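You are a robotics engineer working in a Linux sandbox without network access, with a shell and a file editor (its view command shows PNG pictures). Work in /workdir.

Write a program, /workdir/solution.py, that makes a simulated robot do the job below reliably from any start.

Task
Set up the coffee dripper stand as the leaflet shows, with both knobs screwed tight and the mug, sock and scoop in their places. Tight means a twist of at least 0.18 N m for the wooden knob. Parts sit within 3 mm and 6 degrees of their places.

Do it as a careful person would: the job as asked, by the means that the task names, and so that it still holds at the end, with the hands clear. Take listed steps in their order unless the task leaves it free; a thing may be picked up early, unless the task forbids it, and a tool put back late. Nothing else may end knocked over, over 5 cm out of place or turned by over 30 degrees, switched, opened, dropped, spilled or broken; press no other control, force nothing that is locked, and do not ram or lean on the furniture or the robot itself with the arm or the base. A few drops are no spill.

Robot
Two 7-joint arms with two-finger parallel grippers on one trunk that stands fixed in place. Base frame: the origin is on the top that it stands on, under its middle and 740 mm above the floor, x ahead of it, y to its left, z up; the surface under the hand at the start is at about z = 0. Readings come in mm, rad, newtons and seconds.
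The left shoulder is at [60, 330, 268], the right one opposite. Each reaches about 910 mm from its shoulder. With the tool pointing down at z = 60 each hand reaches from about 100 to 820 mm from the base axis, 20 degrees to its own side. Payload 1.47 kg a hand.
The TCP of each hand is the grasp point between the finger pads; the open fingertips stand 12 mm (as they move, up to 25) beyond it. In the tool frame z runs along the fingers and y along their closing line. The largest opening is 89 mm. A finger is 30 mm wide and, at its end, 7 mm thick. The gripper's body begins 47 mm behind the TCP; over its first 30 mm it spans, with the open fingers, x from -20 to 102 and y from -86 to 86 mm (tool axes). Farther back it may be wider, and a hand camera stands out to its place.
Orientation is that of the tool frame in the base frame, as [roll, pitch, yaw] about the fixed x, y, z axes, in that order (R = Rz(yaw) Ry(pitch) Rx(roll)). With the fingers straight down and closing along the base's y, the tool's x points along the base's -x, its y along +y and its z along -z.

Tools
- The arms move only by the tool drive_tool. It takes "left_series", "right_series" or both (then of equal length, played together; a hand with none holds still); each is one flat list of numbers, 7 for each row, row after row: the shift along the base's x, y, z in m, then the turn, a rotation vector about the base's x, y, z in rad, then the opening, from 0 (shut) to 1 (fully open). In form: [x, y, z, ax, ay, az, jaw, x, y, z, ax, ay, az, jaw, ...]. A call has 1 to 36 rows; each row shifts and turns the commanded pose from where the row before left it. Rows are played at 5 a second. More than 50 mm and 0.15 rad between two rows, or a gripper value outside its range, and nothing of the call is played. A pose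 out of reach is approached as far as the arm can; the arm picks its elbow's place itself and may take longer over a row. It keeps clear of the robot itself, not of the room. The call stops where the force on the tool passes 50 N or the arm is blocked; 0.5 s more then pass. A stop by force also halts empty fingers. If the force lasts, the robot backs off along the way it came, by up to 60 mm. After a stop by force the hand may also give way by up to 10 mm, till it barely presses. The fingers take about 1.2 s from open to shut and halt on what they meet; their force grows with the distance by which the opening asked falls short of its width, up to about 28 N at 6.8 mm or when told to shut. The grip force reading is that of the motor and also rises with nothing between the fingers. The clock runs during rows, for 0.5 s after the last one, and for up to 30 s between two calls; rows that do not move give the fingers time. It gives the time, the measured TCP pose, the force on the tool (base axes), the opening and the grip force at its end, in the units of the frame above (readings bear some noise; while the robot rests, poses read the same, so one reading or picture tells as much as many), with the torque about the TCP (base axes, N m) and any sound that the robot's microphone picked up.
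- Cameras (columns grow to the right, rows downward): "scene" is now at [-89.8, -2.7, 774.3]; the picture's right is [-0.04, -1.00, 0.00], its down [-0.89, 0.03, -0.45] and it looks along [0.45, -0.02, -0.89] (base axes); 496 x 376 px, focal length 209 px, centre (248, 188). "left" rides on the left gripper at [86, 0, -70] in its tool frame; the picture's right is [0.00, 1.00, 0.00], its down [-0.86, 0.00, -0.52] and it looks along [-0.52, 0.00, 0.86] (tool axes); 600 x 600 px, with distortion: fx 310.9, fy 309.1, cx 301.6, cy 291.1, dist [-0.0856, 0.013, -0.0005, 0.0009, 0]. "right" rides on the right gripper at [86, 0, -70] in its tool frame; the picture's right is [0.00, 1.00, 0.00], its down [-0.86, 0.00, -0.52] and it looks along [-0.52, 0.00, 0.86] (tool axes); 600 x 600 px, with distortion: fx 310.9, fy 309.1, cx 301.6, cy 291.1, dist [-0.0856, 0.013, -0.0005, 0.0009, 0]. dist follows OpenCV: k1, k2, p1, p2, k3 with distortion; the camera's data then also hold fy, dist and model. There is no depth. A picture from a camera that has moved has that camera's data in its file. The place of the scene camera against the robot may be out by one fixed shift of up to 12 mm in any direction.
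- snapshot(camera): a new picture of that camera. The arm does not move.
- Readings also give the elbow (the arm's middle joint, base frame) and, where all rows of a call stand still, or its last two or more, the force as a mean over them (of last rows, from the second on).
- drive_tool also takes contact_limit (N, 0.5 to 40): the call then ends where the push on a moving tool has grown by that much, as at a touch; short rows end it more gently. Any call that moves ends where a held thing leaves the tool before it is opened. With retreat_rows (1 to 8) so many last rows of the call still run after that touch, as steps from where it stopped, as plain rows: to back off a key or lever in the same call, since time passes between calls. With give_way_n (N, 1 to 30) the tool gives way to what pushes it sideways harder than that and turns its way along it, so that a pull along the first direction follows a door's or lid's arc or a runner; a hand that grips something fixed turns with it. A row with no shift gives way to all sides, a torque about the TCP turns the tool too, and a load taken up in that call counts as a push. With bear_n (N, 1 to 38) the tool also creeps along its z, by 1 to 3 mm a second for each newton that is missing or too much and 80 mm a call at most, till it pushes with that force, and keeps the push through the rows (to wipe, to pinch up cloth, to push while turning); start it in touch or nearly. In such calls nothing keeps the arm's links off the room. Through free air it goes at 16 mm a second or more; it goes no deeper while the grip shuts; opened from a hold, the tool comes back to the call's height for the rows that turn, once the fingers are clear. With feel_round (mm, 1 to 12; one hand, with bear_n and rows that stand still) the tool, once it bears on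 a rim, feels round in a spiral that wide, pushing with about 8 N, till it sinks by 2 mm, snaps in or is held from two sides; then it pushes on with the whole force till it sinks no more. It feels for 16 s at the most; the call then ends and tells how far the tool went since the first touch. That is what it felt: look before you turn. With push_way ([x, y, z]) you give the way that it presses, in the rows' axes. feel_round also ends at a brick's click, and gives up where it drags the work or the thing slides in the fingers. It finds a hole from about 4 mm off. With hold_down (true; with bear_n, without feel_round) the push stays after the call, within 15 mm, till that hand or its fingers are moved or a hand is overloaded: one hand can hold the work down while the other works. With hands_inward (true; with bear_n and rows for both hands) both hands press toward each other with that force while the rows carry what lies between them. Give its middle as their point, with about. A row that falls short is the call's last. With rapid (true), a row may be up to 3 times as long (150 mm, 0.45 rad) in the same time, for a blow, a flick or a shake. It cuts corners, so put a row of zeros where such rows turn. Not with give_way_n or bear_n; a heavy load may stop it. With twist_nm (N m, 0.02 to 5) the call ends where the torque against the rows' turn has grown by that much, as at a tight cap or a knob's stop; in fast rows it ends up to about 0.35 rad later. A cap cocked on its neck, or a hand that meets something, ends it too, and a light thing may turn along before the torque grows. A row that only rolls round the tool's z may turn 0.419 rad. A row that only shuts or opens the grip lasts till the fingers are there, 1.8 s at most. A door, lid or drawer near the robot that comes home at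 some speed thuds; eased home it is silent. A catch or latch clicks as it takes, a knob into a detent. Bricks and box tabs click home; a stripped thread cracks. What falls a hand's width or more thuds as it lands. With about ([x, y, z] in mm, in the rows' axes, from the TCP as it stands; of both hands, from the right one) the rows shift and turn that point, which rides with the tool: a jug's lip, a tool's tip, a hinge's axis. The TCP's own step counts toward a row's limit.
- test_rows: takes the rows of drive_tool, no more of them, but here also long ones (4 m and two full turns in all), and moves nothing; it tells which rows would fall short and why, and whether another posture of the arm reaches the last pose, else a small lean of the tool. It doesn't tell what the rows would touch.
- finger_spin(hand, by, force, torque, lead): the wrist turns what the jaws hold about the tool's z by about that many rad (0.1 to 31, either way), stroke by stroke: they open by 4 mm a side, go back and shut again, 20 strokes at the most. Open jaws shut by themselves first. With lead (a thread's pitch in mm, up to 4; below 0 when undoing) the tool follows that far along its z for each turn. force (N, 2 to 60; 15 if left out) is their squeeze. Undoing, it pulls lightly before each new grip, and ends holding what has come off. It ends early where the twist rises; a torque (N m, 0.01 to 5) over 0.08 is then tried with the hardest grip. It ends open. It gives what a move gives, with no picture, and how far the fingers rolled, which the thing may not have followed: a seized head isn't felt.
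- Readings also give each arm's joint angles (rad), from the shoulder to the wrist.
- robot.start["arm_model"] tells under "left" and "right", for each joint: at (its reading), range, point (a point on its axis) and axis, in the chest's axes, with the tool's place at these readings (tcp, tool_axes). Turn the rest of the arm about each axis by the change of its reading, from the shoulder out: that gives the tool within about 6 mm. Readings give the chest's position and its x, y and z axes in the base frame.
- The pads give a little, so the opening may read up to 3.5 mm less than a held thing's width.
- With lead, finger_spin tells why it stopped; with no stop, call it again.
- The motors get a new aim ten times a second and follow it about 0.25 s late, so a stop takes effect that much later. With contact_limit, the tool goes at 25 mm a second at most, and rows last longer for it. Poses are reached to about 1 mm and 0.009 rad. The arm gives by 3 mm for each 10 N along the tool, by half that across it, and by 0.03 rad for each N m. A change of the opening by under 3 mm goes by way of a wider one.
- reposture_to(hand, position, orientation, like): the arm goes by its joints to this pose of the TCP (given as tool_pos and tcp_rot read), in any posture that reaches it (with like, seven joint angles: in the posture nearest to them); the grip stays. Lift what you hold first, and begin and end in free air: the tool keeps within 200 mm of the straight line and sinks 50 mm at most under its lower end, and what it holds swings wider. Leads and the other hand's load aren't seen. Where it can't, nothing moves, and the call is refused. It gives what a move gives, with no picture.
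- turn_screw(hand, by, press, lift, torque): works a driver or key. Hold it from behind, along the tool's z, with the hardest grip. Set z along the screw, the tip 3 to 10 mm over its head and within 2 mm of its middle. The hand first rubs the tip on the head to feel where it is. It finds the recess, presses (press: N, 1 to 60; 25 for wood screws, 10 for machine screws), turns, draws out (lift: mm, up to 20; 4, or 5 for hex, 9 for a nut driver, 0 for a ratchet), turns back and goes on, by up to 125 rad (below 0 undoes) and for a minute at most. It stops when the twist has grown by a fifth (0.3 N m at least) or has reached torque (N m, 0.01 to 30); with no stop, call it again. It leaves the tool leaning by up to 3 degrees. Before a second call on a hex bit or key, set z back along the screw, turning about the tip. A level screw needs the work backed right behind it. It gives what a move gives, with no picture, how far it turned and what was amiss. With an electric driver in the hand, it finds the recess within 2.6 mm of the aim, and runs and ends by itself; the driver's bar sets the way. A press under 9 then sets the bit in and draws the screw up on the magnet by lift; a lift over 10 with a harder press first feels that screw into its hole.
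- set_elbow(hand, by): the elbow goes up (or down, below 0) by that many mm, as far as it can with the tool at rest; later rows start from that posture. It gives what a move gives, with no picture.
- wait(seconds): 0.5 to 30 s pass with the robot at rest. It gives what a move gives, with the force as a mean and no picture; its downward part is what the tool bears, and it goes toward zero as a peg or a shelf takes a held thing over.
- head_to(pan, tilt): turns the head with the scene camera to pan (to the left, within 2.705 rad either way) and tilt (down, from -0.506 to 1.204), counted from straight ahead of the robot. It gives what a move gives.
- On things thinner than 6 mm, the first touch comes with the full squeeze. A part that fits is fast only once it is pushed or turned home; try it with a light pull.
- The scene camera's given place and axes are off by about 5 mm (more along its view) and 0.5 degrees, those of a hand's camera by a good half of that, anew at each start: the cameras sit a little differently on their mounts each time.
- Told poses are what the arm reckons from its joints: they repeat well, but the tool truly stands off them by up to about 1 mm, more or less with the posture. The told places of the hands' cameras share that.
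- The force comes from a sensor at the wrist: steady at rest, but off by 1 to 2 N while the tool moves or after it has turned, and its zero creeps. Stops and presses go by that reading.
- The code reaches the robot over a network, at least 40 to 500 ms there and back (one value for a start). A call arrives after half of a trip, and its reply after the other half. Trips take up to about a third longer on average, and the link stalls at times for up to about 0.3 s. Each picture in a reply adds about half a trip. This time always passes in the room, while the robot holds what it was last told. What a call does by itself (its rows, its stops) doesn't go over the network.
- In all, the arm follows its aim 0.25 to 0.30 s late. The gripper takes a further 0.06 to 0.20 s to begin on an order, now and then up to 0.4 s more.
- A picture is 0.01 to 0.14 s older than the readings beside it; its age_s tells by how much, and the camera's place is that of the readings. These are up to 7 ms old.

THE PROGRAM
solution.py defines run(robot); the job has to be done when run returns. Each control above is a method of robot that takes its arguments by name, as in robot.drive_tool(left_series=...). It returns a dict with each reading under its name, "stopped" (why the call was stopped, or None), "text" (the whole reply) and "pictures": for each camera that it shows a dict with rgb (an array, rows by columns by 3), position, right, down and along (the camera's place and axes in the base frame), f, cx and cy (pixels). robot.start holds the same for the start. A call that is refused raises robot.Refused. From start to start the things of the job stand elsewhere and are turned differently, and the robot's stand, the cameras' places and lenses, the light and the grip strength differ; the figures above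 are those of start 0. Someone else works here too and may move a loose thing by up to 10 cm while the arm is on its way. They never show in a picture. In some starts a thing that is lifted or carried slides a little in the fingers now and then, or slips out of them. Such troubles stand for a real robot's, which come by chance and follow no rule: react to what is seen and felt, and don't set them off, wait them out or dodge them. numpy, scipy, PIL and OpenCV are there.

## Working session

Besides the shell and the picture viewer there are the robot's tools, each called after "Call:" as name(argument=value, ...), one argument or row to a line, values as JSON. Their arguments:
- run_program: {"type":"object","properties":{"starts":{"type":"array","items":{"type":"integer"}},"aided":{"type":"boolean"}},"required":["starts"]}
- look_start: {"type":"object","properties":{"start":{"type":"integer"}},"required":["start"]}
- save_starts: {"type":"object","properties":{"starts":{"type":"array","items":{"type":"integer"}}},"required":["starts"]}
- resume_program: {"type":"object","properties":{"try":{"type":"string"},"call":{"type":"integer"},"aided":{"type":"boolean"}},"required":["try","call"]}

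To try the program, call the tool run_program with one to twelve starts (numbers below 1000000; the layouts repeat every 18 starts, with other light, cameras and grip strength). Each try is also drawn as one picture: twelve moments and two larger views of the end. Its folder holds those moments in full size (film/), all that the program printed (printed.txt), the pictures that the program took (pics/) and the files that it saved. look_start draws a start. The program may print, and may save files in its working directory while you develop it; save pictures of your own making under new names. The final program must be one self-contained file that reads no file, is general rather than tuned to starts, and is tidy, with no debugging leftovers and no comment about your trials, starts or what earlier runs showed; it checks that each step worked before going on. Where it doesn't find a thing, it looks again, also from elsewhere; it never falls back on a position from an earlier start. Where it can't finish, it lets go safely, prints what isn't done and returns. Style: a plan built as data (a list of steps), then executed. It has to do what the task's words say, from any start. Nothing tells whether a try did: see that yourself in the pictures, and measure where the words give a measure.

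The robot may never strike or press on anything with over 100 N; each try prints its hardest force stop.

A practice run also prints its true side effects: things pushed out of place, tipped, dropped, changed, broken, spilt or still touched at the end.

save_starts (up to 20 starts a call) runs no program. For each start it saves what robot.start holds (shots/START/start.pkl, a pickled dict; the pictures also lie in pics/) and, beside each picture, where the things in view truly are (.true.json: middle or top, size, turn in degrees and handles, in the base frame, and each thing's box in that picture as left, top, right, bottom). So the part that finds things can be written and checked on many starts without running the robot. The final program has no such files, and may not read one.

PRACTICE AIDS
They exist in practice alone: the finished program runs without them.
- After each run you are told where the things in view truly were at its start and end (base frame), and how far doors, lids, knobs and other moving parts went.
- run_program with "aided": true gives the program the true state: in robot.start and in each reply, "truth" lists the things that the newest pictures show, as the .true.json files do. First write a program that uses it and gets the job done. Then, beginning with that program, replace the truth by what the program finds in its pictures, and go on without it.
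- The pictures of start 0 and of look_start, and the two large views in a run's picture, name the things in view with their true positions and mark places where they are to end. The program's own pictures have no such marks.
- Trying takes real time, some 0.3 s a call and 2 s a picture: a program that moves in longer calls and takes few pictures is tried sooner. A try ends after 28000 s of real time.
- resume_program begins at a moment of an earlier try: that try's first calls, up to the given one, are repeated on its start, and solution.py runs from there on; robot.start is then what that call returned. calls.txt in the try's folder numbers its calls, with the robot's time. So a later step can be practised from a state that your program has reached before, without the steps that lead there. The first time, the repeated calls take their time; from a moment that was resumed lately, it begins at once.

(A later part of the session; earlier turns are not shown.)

```bash
cd /workdir; ls; wc -l src/*; ls runs | tail -20; cat build.py
```

```text
build.py
dev
k0.py
lay.py
mont.py
pics
runs
shots
solution.py
src
start0
   223 src/10_geometry.py
   173 src/20_arm.py
   216 src/30_parts.py
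   250 src/40_world.py
   180 src/50_body.py
   132 src/60_views.py
   160 src/62_search.py
   182 src/64_fit.py
   250 src/66_eyes.py
   170 src/70_planner.py
   425 src/80_work.py
  2361 total
010_start51
010_start52
010_start53
010_start68
010_start69
011_start0
011_start15
011_start5
012_start6
012_start8
013_start6
014_start6
015_start5
015_start7
016_start5
016_start7
017_start112
017_start114
017_start118
017_start121
import glob,sys
s=''.join(open(f).read() for f in sorted(glob.glob('/workdir/src/*.py')))
open('/workdir/dev/lib.py','w').write(s)
if len(sys.argv)>1 and sys.argv[1]=='final': open('/workdir/solution.py','w').write(s)
elif len(sys.argv)>1 and sys.argv[1]!='lib': open('/workdir/solution.py','w').write(s+'\n\n'+''.join(open(f'/workdir/dev/{a}.py').read() for a in sys.argv[1:]))
```

```bash
cd /workdir; cat src/10_geometry.py src/20_arm.py src/30_parts.py
```

```text
"""Sets up the coffee dripper stand as its leaflet shows.

Lengths are in mm, angles in rad unless a name or a helper says degrees. A pose is a 4 x 4 matrix in the base frame.
"""
import itertools
from contextlib import contextmanager, suppress
from dataclasses import dataclass, replace

import cv2
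import numpy as np
from scipy import ndimage
from scipy.spatial import ConvexHull
from scipy.spatial.distance import cdist
from scipy.spatial.transform import Rotation

X, Y, Z = np.eye(3)
inverse = np.linalg.inv
norm = np.linalg.norm


class Trouble(Exception):
    """An action did not work out; the step it belongs to may try again."""


class Refusal(Trouble):
    """The robot did not accept a call, and nothing moved."""


class Blocked(Trouble):
    """No free way was found for an arm."""


class Lost(Trouble):
    """A thing was looked for everywhere, in vain."""


# ------------------------------------------------------------------------------------------------------- geometry

def unit(v):
    return v / np.maximum(norm(v, axis=-1, keepdims=True), 1e-9)


def axis_rotation(axis, angle):
    """Rotation matrices about the coordinate axis 0, 1 or 2, for one angle or an array of them."""
    i, j = (axis + 1) % 3, (axis + 2) % 3
    out = np.zeros(np.shape(angle) + (3, 3))
    out[..., axis, axis] = 1
    out[..., i, i] = out[..., j, j] = np.cos(angle)
    out[..., j, i] = np.sin(angle)
    out[..., i, j] = -out[..., j, i]
    return out


def make_pose(position=(0, 0, 0), rotation=np.eye(3)):
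    pose = np.eye(4)
    pose[:3, :3], pose[:3, 3] = rotation, position
    return pose


def shift(x=0.0, y=0.0, z=0.0):
    return make_pose((x, y, z))


def turn(axis, degrees):
    return make_pose(rotation=axis_rotation(axis, np.radians(degrees)))


def raised(pose, height):
    return shift(z=height) @ pose


def swung(pose, point, degrees):
    """A pose turned about the vertical through a point."""
    return shift(*point) @ turn(2, degrees) @ shift(*-point) @ pose


def apply(pose, points):
    return np.asarray(points, float) @ pose[:3, :3].T + pose[:3, 3]


def rotation_vector(rotation):
    return Rotation.from_matrix(rotation).as_rotvec()


def roll_pitch_yaw(pose):
    yaw = np.arctan2(pose[1, 0], pose[0, 0])
    rest = axis_rotation(2, -yaw) @ pose[:3, :3]
    return [float(angle) for angle in (np.arctan2(-rest[1, 2], rest[1, 1]), np.arctan2(-rest[2, 0], rest[0, 0]), yaw)]


def from_twist(twist):
    return make_pose(twist[:3], Rotation.from_rotvec(twist[3:]).as_matrix())


def to_twist(pose):
    return np.r_[pose[:3, 3], rotation_vector(pose[:3, :3])]


def difference(start, end):
    """Shift and rotation vector, in base axes, that lead from one pose to another."""
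    return np.r_[end[:3, 3] - start[:3, 3], rotation_vector(end[:3, :3] @ start[:3, :3].T)]


def gap(a, b):
    """Distance in mm and angle in degrees between two poses."""
    d = difference(a, b)
    return norm(d[:3]), np.degrees(norm(d[3:]))


def between(start, end, fraction):
    d = difference(start, end) * fraction
    return make_pose(start[:3, 3] + d[:3], Rotation.from_rotvec(d[3:]).as_matrix() @ start[:3, :3])


def heading(vector):
    return np.degrees(np.arctan2(vector[1], vector[0]))


def direction(degrees, elevation=0.0):
    a, e = np.radians(degrees), np.radians(elevation)
    return np.array([np.cos(a) * np.cos(e), np.sin(a) * np.cos(e), np.sin(e)])


def wrap(degrees):
    return (degrees + 180) % 360 - 180


def tilt_of(pose):
    return np.degrees(np.arccos(np.clip(pose[2, 2], -1, 1)))


def evenly_spread(count):
    """Points in the unit cube, in an order that keeps any first few of them evenly spread."""
    return (0.5 + np.outer(np.arange(count), (0.8191725, 0.6710436, 0.5497005))) % 1


def on_table(x, y, yaw=0.0):
    return shift(x, y) @ turn(2, yaw)


def pointing_down(yaw, lean=0.0):
    """Tool orientation with the camera on the side `yaw`; `lean` swings the fingers toward that side (degrees)."""
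    return turn(2, yaw) @ turn(0, 180) @ turn(1, lean)


# --------------------------------------------------------------------------------------------------------- shapes

class Solid:
    """A convex piece. Cameras see the hull of its corners; clearance is measured to its box or cylinder."""

    def __init__(self, corners, frame=np.eye(4), round_=False):
        corners = np.asarray(corners, float)
        low, high = corners.min(0), corners.max(0)
        self.half, self.round = (high - low) / 2, round_
        self.frame = frame @ shift(*(low + high) / 2)
        self.corners = apply(frame, corners)
        planes = ConvexHull(self.corners).equations
        self.planes = planes[np.unique(planes.round(4), axis=0, return_index=True)[1]]
        self.radius = norm(self.corners - self.frame[:3, 3], axis=1).max()

    def distance(self, points):
        """Signed distance of points given in the frame of the thing that this piece belongs to."""
        local = np.abs((points - self.frame[:3, 3]) @ self.frame[:3, :3])
        if self.round:
            excess = np.stack([np.hypot(local[..., 0], local[..., 1]) - self.half[0], local[..., 2] - self.half[2]], -1)
        else:
            excess = local - self.half
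        return norm(np.maximum(excess, 0), axis=-1) + np.minimum(excess.max(-1), 0)

    def edges(self):
        """Each edge as its two ends, the planes of its two faces and a direction that leads away from the piece."""
        hull = ConvexHull(self.corners)
        return [(np.delete(self.corners[hull.simplices[face]], corner, 0), hull.equations[[face, other]],
                 hull.equations[[face, other], :3].sum(0))
                for (face, corner), other in np.ndenumerate(hull.neighbors)
                if face < other and hull.equations[face, :3] @ hull.equations[other, :3] < 0.9999]

    def contains(self, points):
        return (points @ self.planes[:, :3].T + self.planes[:, 3]).max(-1) < 0

    def crossing(self, origin, rays):
        """Where each ray, origin + t * ray, enters and leaves the piece; it misses where entry > exit."""
        height = self.planes[:, :3] @ origin + self.planes[:, 3]
        slope = rays @ self.planes[:, :3].T
        t = -height / np.where(np.abs(slope) < 1e-9, 1e-9, slope)
        return np.where(slope <= -1e-9, t, -1e9).max(1), np.where(slope > -1e-9, t, 1e9).min(1)


def ring(radius, z, x=0.0, y=0.0, count=32):
    a = np.arange(count) * 2 * np.pi / count
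    return np.c_[x + radius * np.cos(a), y + radius * np.sin(a), np.full(count, float(z))]


def square(half, z, x=0.0, y=0.0):
    return np.array([[x + half * i, y + half * j, z] for i, j in ((1, 1), (-1, 1), (-1, -1), (1, -1))], float)


def box(xs, ys, zs, frame=np.eye(4)):
    return Solid(list(itertools.product(xs, ys, zs)), frame)


def prism(outline, zs):
    return Solid([(x, y, z) for x, y in outline for z in zs])


def lathe(profile, frame=np.eye(4), count=32):
    """A turned piece; the profile lists (radius, height)."""
    return Solid(np.concatenate([ring(r, z, count=count) for r, z in profile]), frame, round_=True)


def rod(start, end, radius, count=12):
    start, end = np.array(start, float), np.array(end, float)
    along = Rotation.align_vectors([unit(end - start)], [Z])[0].as_matrix()
    return lathe([(radius, 0), (radius, norm(end - start))], make_pose(start, along), count)


def quartered(points):
    """An outline given in its first quadrant, mirrored into all four."""
    return [(i * x, j * y) for x, y in points for i in (1, -1) for j in (1, -1)]


def ball_row(start, end, count, radius):
    return np.c_[np.linspace(start, end, count), np.full(count, float(radius))]


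# ---------------------------------------------------------------------------------------------------- the robot

HANDS = ("left", "right")
OTHER = {"left": "right", "right": "left"}
SIDE = {"left": -1.0, "right": 1.0}
SHOULDER = {"left": np.array([60, 330, 268.0]), "right": np.array([60, -330, 268.0])}
UPPER_ARM, FOREARM, WRIST_TO_TCP = np.array([[52.5, 0, 293], [-77.5, 0, 342.5], [-76, 0, 246.8]])
TOOL_FLIP = np.diag([-1.0, -1.0, 1.0])
JOINT_LOW = np.array([-3.054, -2.024, -3.054, -0.052, -3.054, -1.658, -3.054])
JOINT_HIGH = np.array([3.054, 2.059, 3.054, 3.159, 3.054, 3.106, 3.054])
FULL_OPENING = 88.8
CAMERA_IN_TOOL = shift(86, 0, -70) @ turn(1, -31.2) @ turn(2, 90)

# Balls (x, y, z, radius) that cover the right arm, link by link: (joint that carries them, its origin, balls).
LINK_BALLS = (
    (1, "shoulder", [(0, 86, -25, 52), (0, 86, 35, 52), (0, 86, 100, 52), (0, 20, 118, 52), (0, 0, 180, 50),
                     (0, 0, 240, 50)]),
    (2, "shoulder", [(15, 15, 293, 56), (52, 35, 293, 50), (52, -40, 293, 50)]),
    (3, "elbow", [(0, -70, 0, 50), (-38, -72, 35, 46), (-77, -70, 75, 52), (-77, 0, 68, 52), (-77, 0, 130, 50),
                  (-77, 0, 185, 50)]),
    (4, "wrist", [(0, -20, -115, 50), (0, -55, -65, 42), (0, -58, 0, 46)]),
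    (5, "wrist", [(0, 0, 0, 48), (-76, 0, -12, 48), (-76, 0, 38, 48)]),
)
LINK_COUNT = sum(len(balls) for _, _, balls in LINK_BALLS)
UPPER_COUNT, OUTER_START = 6, 15

TRUNK = [rod((0, 0, 80), (-175, 0, 850), 21), box((-132, 82), (-28, 28), (0, 100)),
         lathe([(54, 0), (54, 55)], shift(-12)), box((-230, -40), (-90, 90), (680, 900))]
COLUMNS = [piece for hand in HANDS for piece in (lathe([(53, 0), (53, 322)], shift(*SHOULDER[hand][:2]), 16),
                                                 lathe([(65, 0), (65, 12)], shift(*SHOULDER[hand][:2]), 16),
                                                 box((-115, 0), (-30, 30), (0, 48), shift(*SHOULDER[hand][:2])))]


def joint_signs(hand):
    return np.where(np.arange(7) % 2, 1.0, SIDE[hand])


def arm_frames(hand, joints):
    """Link orientations and the shoulder, elbow, wrist and TCP points, for one posture or an array of them."""
    joints = np.asarray(joints) * joint_signs(hand)
    links = list(itertools.accumulate((axis_rotation(1 if j % 2 else 2, joints[..., j]) for j in range(7)), np.matmul))
    elbow = SHOULDER[hand] + links[2] @ UPPER_ARM
    wrist = elbow + links[3] @ FOREARM
    return links, {"shoulder": SHOULDER[hand], "elbow": elbow, "wrist": wrist, "tcp": wrist + links[5] @ WRIST_TO_TCP}


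def tool_pose(hand, joints):
    links, points = arm_frames(hand, joints)
    return make_pose(points["tcp"], links[6] @ TOOL_FLIP)


def postures(hand, pose, samples=160):
    """Joint angles that reach a pose, sampled over the last joint."""
    last = np.linspace(JOINT_LOW[6], JOINT_HIGH[6], samples)
    wrist_frame = pose[:3, :3] @ TOOL_FLIP @ axis_rotation(2, -last)
    reach = pose[:3, 3] - wrist_frame @ WRIST_TO_TCP - SHOULDER[hand]
    toward, bend_axis = unit(reach), wrist_frame[:, :, 1]
    a, b = norm(UPPER_ARM), norm(FOREARM)
    cos_elbow = ((reach ** 2).sum(1) - a * a - b * b) / (2 * a * b)
    elbow = np.arccos(np.clip(cos_elbow, -1, 1)) + np.arctan2(*UPPER_ARM[::2]) - np.arctan2(*FOREARM[::2])
    folded = UPPER_ARM + axis_rotation(1, elbow) @ FOREARM
    offset = np.arctan2(folded[:, 0], folded[:, 2])
    along = (toward * bend_axis).sum(1)
    across = bend_axis - along[:, None] * toward
    cosine = -along / np.tan(elbow - offset) / np.maximum(norm(across, axis=1), 1e-9)
    valid = (np.abs(cosine) < 1) & (np.abs(cos_elbow) < 0.995)
    across, sine = unit(across), np.sqrt(np.clip(1 - cosine ** 2, 0, 1))
    found = []
    for sign in (1, -1):
        t = cosine[:, None] * across + sign * sine[:, None] * np.cross(toward, across)
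        upper = np.stack([t, np.cross(toward, t), toward], -1) @ axis_rotation(1, -offset)
        wrist = np.swapaxes(upper @ axis_rotation(1, elbow), 1, 2) @ wrist_frame
        for flip in (1, -1):
            joints = np.stack([np.arctan2(flip * upper[:, 1, 2], flip * upper[:, 0, 2]),
                               flip * np.arccos(np.clip(upper[:, 2, 2], -1, 1)),
                               np.arctan2(flip * upper[:, 2, 1], -flip * upper[:, 2, 0]), elbow,
                               np.arctan2(-wrist[:, 0, 1], wrist[:, 1, 1]),
                               np.arctan2(-wrist[:, 2, 0], wrist[:, 2, 2]), last], 1) * joint_signs(hand)
            found.append(joints[valid & (limit_margin(joints) > 0.04)])
    return np.concatenate(found)


def limit_margin(joints):
    return np.minimum(joints - JOINT_LOW, JOINT_HIGH - joints).min(-1)


def swivel(hand, joints):
    """How far the elbow is turned away from its highest place."""
    points = arm_frames(hand, joints)[1]
    toward, elbow = unit(points["wrist"] - SHOULDER[hand]), points["elbow"] - SHOULDER[hand]
    side = unit(np.cross(Z, toward))
    return np.arctan2((elbow * side).sum(-1), (elbow * np.cross(toward, side)).sum(-1))


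def follow(hand, joints, poses):
    """The postures that drive_tool passes on its way through the poses; None where the arm cannot follow."""
    passed, signs = [joints], joint_signs(hand)
    for goal in poses:
        start = tool_pose(hand, joints)
        distance, angle = gap(start, goal)
        steps = int(max(distance / 15, angle / 5)) + 1
        for k in range(steps):
            links, points = arm_frames(hand, joints)
            axes = np.array([links[j][:, 1 if j % 2 else 2] * signs[j] for j in range(7)])
            origins = np.array([points[name] for name in ("shoulder",) * 3 + ("elbow", "wrist", "wrist", "tcp")])
            jacobian = np.c_[np.cross(axes, points["tcp"] - origins), axes].T
            error = difference(make_pose(points["tcp"], links[6] @ TOOL_FLIP), goal) / (steps - k)
            change = jacobian.T @ np.linalg.solve(jacobian @ jacobian.T + 1e-6 * np.eye(6), error)
            joints = joints + change
            if np.abs(change).max() > 0.25 or limit_margin(joints) < 0.04:
                return None
            passed.append(joints)
    return np.array(passed)


def tip_reach(opening):
    """How far the fingertips stand beyond the TCP; the fingers swing forward as they shut."""
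    return 25.1 - 62 + np.sqrt(62 ** 2 - ((opening - 14) / 2) ** 2)


def link_outset(opening):
    """Place (y, z) of the outer corner of a finger's linkage."""
    return np.interp(opening, (0, 44, 89), (46, 62, 78)), np.interp(opening, (0, 44, 89), (-40, -50, -70))


def finger_balls(opening):
    tip, half = tip_reach(opening), opening / 2
    balls = [ball_row((-12.5, side * (half + y), tip - z), (12.5, side * (half + y), tip - z), count, radius)
             for side in (1, -1) for y, z, radius, count in ((3.5, 3.5, 3.5, 4), (8, 15, 5, 3), (8, 28, 5, 3))]
    return np.concatenate(balls)


def palm_balls(opening):
    tip, half = tip_reach(opening), opening / 2
    y, z = link_outset(opening)
    balls = [(0, 0, -165, 46), (0, -42, -167, 14), (0, 42, -167, 14), (-45, 0, -92, 22), (-45, 0, -112, 22),
             (94, 0, -84, 23), (62, 0, -107, 12)]
    for side in (1, -1):
        balls += [(8, side * (half + 9), tip - 45, 12), (-8, side * (half + 9), tip - 45, 12), (0, side * y, z, 12),
                  (0, side * (y + half + 9) / 2, (z + tip - 45) / 2, 12), (0, side * 34, -68, 27),
                  (0, side * 24, -100, 34), (0, side * 14, -135, 40)]
    return np.array(balls + [(0, 0, -70, 26)], float)


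def hand_solids(opening):
    """The gripper in its tool frame, drawn a little large: what it hides from a camera."""
    tip, half = tip_reach(opening), opening / 2
    y, z = link_outset(opening)
    solids = [Solid([(i * dx, j * dy, dz) for dx, dy, dz in ((22, 56, -47), (40, 50, -160), (40, 40, -200))
                     for i in (1, -1) for j in (1, -1)]), box((-60, -30), (-19, 19), (-124, -80))]
    for side in (1, -1):
        solids += [box((-17.5, 17.5), (side * (half - 1), side * (half + 8.5)), (tip - 14, tip + 1.5)),
                   box((-17.5, 17.5), (side * (half - 1), side * (half + 15)), (tip - 48, tip - 9)),
                   Solid([(x, side * yy, zz) for x in (-17, 17) for yy, zz in (
                       (half + 3, tip - 38), (half + 21, tip - 40), (y + 9, z), (45, -98), (half / 2, -50))])]
    return solids


CAMERA_HOUSING = [box((72, 116), (-19, 19), (-105, -64)), rod((35, 0, -125), (85, 0, -92), 8, 6)]


def link_balls(hand, joints):
    """Centres (..., n, 3) and radii of the balls that cover an arm, with the tool's place and orientation."""
    links, points = arm_frames(hand, joints)
    centres, radii = [], []
    for joint, origin, balls in LINK_BALLS:
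        balls = np.array(balls, float)
        local = balls[:, :3] * (1, SIDE[hand], 1)
        centres.append(local @ np.swapaxes(links[joint], -1, -2) + points[origin][..., None, :])
        radii.append(balls[:, 3])
    return np.concatenate(centres, -2), np.concatenate(radii), points["tcp"], links[6] @ TOOL_FLIP


# ----------------------------------------------------------------------------------------------------- the things

@dataclass
class Grasp:
    pose: np.ndarray
    width: float
    opening: float
    cost: float = 0.0
    for_turning: bool = False


def pinches(point, down, closing, reach, leans, width, opening, slide=12.0, cost=0.0, for_turning=False):
    """Grasps at a point, one pair for each lean; the lowest finger corner passes the point by `reach` along `down`."""
    point, down, closing = (np.array(v, float) for v in (point, down, closing))
    along, found = np.cross(closing, down), []
    for lean in leans:
        cos, sin = np.cos(np.radians(lean)), np.sin(np.radians(lean))
        approach = down * cos + along * sin
        tcp = point - down * (tip_reach(width) * cos + 16 * abs(sin) - reach) - along * slide * sin
        for y in (closing, -closing):
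            pose = make_pose(tcp, np.c_[np.cross(y, approach), y, approach])
            found.append(Grasp(pose, width, opening, cost + abs(lean) / 100, for_turning))
    return found


class Shape:
    """A kind of thing in its own frame: what it looks like, how it can lie on a table and where it can be held.

    pieces maps a colour to convex solids, and holes are cut out of them. It is laid out on one of the directions in
    downs or stood at one of the heights, and may fall on those in falls. twins are the poses in which it is the same,
    lookalikes those that only a close look tells apart.
    """

    def __init__(self, pieces, holes=(), downs=(-Z,), heights=(), falls=(), twins=(), lookalikes=(), spins=False,
                 balls=(), grasps=()):
        self.solids = [solid for solids in pieces.values() for solid in solids]
        self.colours = [colour for colour, solids in pieces.items() for _ in solids]
        self.holes, self.grasps, self.spins = list(holes), list(grasps), spins
        self.twins, self.lookalikes = [np.eye(4), *twins], list(lookalikes)
        self.balls = np.concatenate(balls) if len(balls) else np.zeros((0, 4))
        self.corners = np.concatenate([solid.corners for solid in self.solids])
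        self.centre = (self.corners.min(0) + self.corners.max(0)) / 2
        self.radius = norm(self.corners - self.centre, axis=1).max()
        self.rests = [self.resting_on(np.array(down, float)) for down in (*downs, *falls)]
        self.starts = self.rests[:len(downs)] + [shift(z=height) for height in heights]
        self.lies = self.starts + self.rests[len(downs):]
        self.dots, self.normals, self.dot_colours, self.dot_area = self.sprinkle(700)
        edges = [(*edge, colour, isinstance(piece, Hole)) for piece, colour in itertools.zip_longest(
            self.solids + self.holes, self.colours, fillvalue=self.colours[0]) for edge in piece.edges()]
        self.edge_ends, self.edge_faces, self.edge_away, self.edge_colours, self.edge_is_rim = map(np.array, zip(*edges))

    def resting_on(self, down):
        faces = ConvexHull(self.corners).equations
        face = faces[np.argmax(faces[:, :3] @ down)]
        return make_pose((0, 0, -face[3]), Rotation.align_vectors([-Z], [face[:3]])[0].as_matrix())

    def sprinkle(self, count):
        """Points spread evenly over the outer surface, with their normals, colours and the area that each stands for."""
        triangles, normals, owners = [], [], []
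        for index, solid in enumerate(self.solids):
            hull = ConvexHull(solid.corners)
            triangles += list(solid.corners[hull.simplices])
            normals += list(hull.equations[:, :3])
            owners += [index] * len(hull.simplices)
        triangles = np.array(triangles)
        areas = norm(np.cross(triangles[:, 1] - triangles[:, 0], triangles[:, 2] - triangles[:, 0]), axis=1) / 2
        pick, depth, side = evenly_spread(count).T
        chosen = np.searchsorted(np.cumsum(areas), pick * areas.sum())
        shares = np.c_[1 - depth ** 0.5, depth ** 0.5 * (1 - side), depth ** 0.5 * side]
        dots = np.einsum("nk,nkj->nj", shares, triangles[chosen])
        normals = np.array(normals)[chosen]
        keep = np.ones(count, bool)
        for solid in self.solids:
            keep &= ~solid.contains(dots + 0.5 * normals)
        for hole in self.holes:
            keep &= ~hole.contains(dots - 0.5 * normals)
        colours = np.array(self.colours)[np.array(owners)[chosen]]
        return dots[keep], normals[keep], colours[keep], areas.sum() / count

    def distance(self, points):
        distance = np.min([solid.distance(points) for solid in self.solids], axis=0)
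        for hole in self.holes:
            distance = np.maximum(distance, -hole.distance(points))
        return distance

    def first_hit(self, origin, rays):
        """The least t at which origin + t * ray is inside the material."""
        spans = [hole.crossing(origin, rays) for hole in self.holes]
        first = np.full(len(rays), np.inf)
        for solid in self.solids:
            enter, leave = solid.crossing(origin, rays)
            for hole_enter, hole_leave in spans:
                enter = np.where((hole_enter <= enter + 1e-6) & (enter <= hole_leave), hole_leave, enter)
            first = np.where((enter < leave - 1e-6) & (leave > 0), np.minimum(first, enter), first)
        return first


class Hole(Solid):
    """A convex cut between two rims; each rim is an edge that cameras can see, unless it is marked as faint."""

    def __init__(self, mouth, floor, through=False, faint=False):
        outward = unit(mouth.mean(0) - floor.mean(0))
        super().__init__(np.r_[mouth + 30 * outward, mouth, floor - 30 * through * outward], round_=len(mouth) > 4)
        self.rims = [] if faint else [mouth, floor] if through else [mouth]

    def edges(self):
        always_shown = np.array([[0, 0, 0, 1.0], [0, 0, 0, -1.0]])
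        return [(np.array([start, end]), always_shown, rim.mean(0) - (start + end) / 2)
                for rim in self.rims for start, end in zip(rim, np.roll(rim, 1, 0))]


def bevelled(half, z, bevel=1.0):
    return [(x, y, z) for x, y in quartered([(half, half - bevel), (half - bevel, half)])]


def round_grasps(point, azimuths, reach, leans, width, opening, **options):
    """Pinches from above across a thing that is round about its z."""
    return [grasp for azimuth in azimuths
            for grasp in pinches(point, -Z, direction(azimuth), reach, leans, width, opening, **options)]


POST_X, POST_Y, BASE_HEIGHT, TOP_HEIGHT = 68.0, 5.0, 22.0, 14.0
TENON, SHOULDER_HEIGHT, STUD_TIP = 15.0, 200.0, 222.0
SCOOP_HOLE = (68.0, -44.0)

BASE = Shape(
    {"red wood": [box((-95, 95), (-65, 65), (0, BASE_HEIGHT))]},
    holes=[Hole(square(6.65, BASE_HEIGHT, x, POST_Y), square(6.65, 5, x, POST_Y)) for x in (-POST_X, POST_X)] + [
        Hole(ring(5.4, BASE_HEIGHT, *SCOOP_HOLE, 16), ring(5.4, 4, *SCOOP_HOLE, 16)),
        Hole(ring(30.75, BASE_HEIGHT, 0, POST_Y), ring(30.75, 18, 0, POST_Y), faint=True)],
    lookalikes=[turn(2, 180)])

MUG = Shape(
    {"blue": [lathe([(25.5, 0), (28.5, 3), (28.5, 66)]), rod((28, 0, 55), (47, 0, 55), 2.75),
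              rod((49.3, 0, 53), (49.3, 0, 22), 2.75), rod((28, 0, 17), (47, 0, 20), 2.75)]},
    holes=[Hole(ring(26, 66), ring(26, 3), faint=True)],
    falls=[(0.5, 0.87, 0), (0.5, -0.87, 0), Z],
    balls=[np.c_[ring(19, z, count=8), np.full(8, 10)] for z in (10, 33, 56)] + [ball_row((45, 0, 22), (45, 0, 52), 3, 8)],
    grasps=round_grasps((0, 0, 48), (60, 75, 90, 105, 120), 10, (0, 20, -20, 45, -45), 57, 82, for_turning=True)
    + [grasp for side in (57, -57) for grasp in pinches(
        (0, 0, 36), direction(side), direction(side + 90), 10, (0, 30, -30, 55, -55), 57, 82, cost=1)])

POST = Shape(
    {"light wood": [Solid(bevelled(10, TENON) + bevelled(10, SHOULDER_HEIGHT)),
                    Solid(bevelled(5.8, 0, 0.5) + bevelled(6.5, 1, 0.5) + bevelled(6.5, TENON, 0.5))],
     "brass": [lathe([(3, SHOULDER_HEIGHT), (3, STUD_TIP)], count=16)]},
    downs=[X], twins=[turn(2, angle) for angle in (90, 180, 270)], lookalikes=[shift(z=215) @ turn(1, 180)],
    balls=[ball_row((0, 0, 25), (0, 0, 190), 12, 11), ball_row((0, 0, 7), (0, 0, 215), 2, 7)],
    grasps=[grasp for side in (0, 90, 180, 270) for off in (0, 22, -22, 42, -42) for grasp in pinches(
        (0, 0, 113 + off), direction(side), direction(side + 90), 8.5, (0, 15, 30, 45, -20), 20, 40, cost=abs(off) / 25)])

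TOP = Shape(
    {"red wood": [prism(quartered([(88, 12), (86, 17), (81, 19)]), (0, TOP_HEIGHT)),
                  prism(quartered([(47, 19), (26, 45.5)]), (0, TOP_HEIGHT))]},
    holes=[Hole(ring(r, TOP_HEIGHT, x, count=n), ring(r, 0, x, count=n), through=True)
           for r, x, n in ((30, 0, 32), (3.65, POST_X, 12), (3.65, -POST_X, 12))],
    twins=[turn(2, 180)],
    balls=[ball_row((-79, y, 7), (79, y, 7), 10, 9) for y in (-11, 11)] + [np.c_[ring(39, 7, count=14), np.full(14, 9)]],
    grasps=[grasp for side in (1, -1) for grasp in pinches((0, side * 35.7, 7), -Z, Y, 5.5, (0, 15, -15), 20.6, 36)])

KNOB = Shape(
    {"red wood": [lathe([(11.5, 0), (13.8, 3), (13.8, 19), (11, 25)], count=24)]},
    holes=[Hole(ring(3.2, 0, count=12), ring(3.2, 9, count=12)), Hole(ring(10.8, 25, count=24), ring(10.8, 24.9, count=24))],
    falls=[X, Z], spins=True, balls=[ball_row((0, 0, 12.5), (0, 0, 12.5), 1, 12.5)],
    grasps=round_grasps((0, 0, 12.5), range(0, 180, 30), 5.5, (0,), 27.5, 46, for_turning=True)
    + pinches((0, 0, 12.5), -Z, Y, 11, (45, -45), 27.5, 50, slide=25)
    + pinches((0, 0, 12.5), Z, Y, 11, (45, -45), 27.5, 50, slide=25))

SOCK = Shape(
    {"cloth": [lathe([(36, 0), (37, 1.5), (37, 3.5), (36, 5)]), lathe([(28, 0), (15, -68), (5, -80)])],
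     "light wood": [rod((0, -50, 9), (0, -95, 9), 7, 16)]},
    holes=[Hole(ring(27, 5), ring(13, -66), faint=True)],
    downs=[(0.89, -0.33, -0.31), (-0.89, -0.33, -0.31)], heights=(92, 81), falls=[Z],
    lookalikes=[turn(2, 139), turn(2, -139)],
    balls=[np.c_[ring(33, 3, count=12), np.full(12, 5)], ball_row((0, -45, 9), (0, -88, 9), 4, 7),
           [(0, 0, -12, 26), (0, 0, -35, 21), (0, 0, -55, 17), (0, 0, -68, 12)]],
    grasps=[grasp for roll in (0, 20, -20, 40, -40, 55, -55, 70, -70, 85, -85, 180) for grasp in pinches(
        (0, -71, 9), apply(turn(1, roll), -Z), apply(turn(1, roll), X), 8, (0, 20, -20, 40, -40), 14, 34,
        cost=abs(roll) / 200, for_turning=True)])

SCOOP = Shape(
    {"light wood": [lathe([(3, 0), (5, 2.5), (5, 80)], count=16),
                    lathe([(17, -10), (17, -2), (15.5, 5), (12, 10)], shift(z=94) @ turn(0, -90))]},
    downs=[(0, -1, -0.07)], falls=[(0, 1, -0.07)],
    balls=[ball_row((0, 0, 5), (0, 0, 72), 7, 5), [(x, 0, 94 + z, 10) for x in (-6, 6) for z in (-6, 6)]],
    grasps=[grasp for side in (1, -1) for grasp in pinches((0, 0, 94), side * Y, X, 7, (0, 20, -20, 35, -35, 50, -50), 34, 52,
                                                           slide=16)]
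    + [grasp for side in range(0, 360, 20) for grasp in pinches(
        (0, 0, 55), direction(side), direction(side + 90), 17, (15, 30, 40), 10, 30, slide=0, cost=0.3, for_turning=True)])

BEAKER = Shape({"clay": [lathe([(31, 0), (34.5, 6), (34.5, 92)])]}, holes=[Hole(ring(30, 92), ring(30, 6), faint=True)],
               spins=True)

BLOCK = Shape({"red wood": [box((-30, 30), (-30, 30), (0, 26))]})

SHEET, SHEET_HALF = shift(y=-96.5) @ turn(0, -30) @ shift(z=153), np.array([210.0, 153.0])
LEAFLET = Shape({"paper": [box((-210, 210), (0, 3), (-153, 153), SHEET)]}, downs=(), heights=(0,))
LEAFLET_PROP = [box((-210, 210), (-60, 97), (0, 40)), box((-210, 210), (0, 97), (0, 160)),
                box((-210, 210), (40, 70), (0, 262))]


@dataclass(eq=False)
class Thing:
    """A thing in the room. While a hand holds it, in_tool is its pose in that hand's tool frame."""
    name: str
    shape: Shape
    pose: np.ndarray = None
    holder: str = None
    in_tool: np.ndarray = None
    seat: np.ndarray = None

    @property
    def centre(self):
        return apply(self.pose, self.shape.centre)
```

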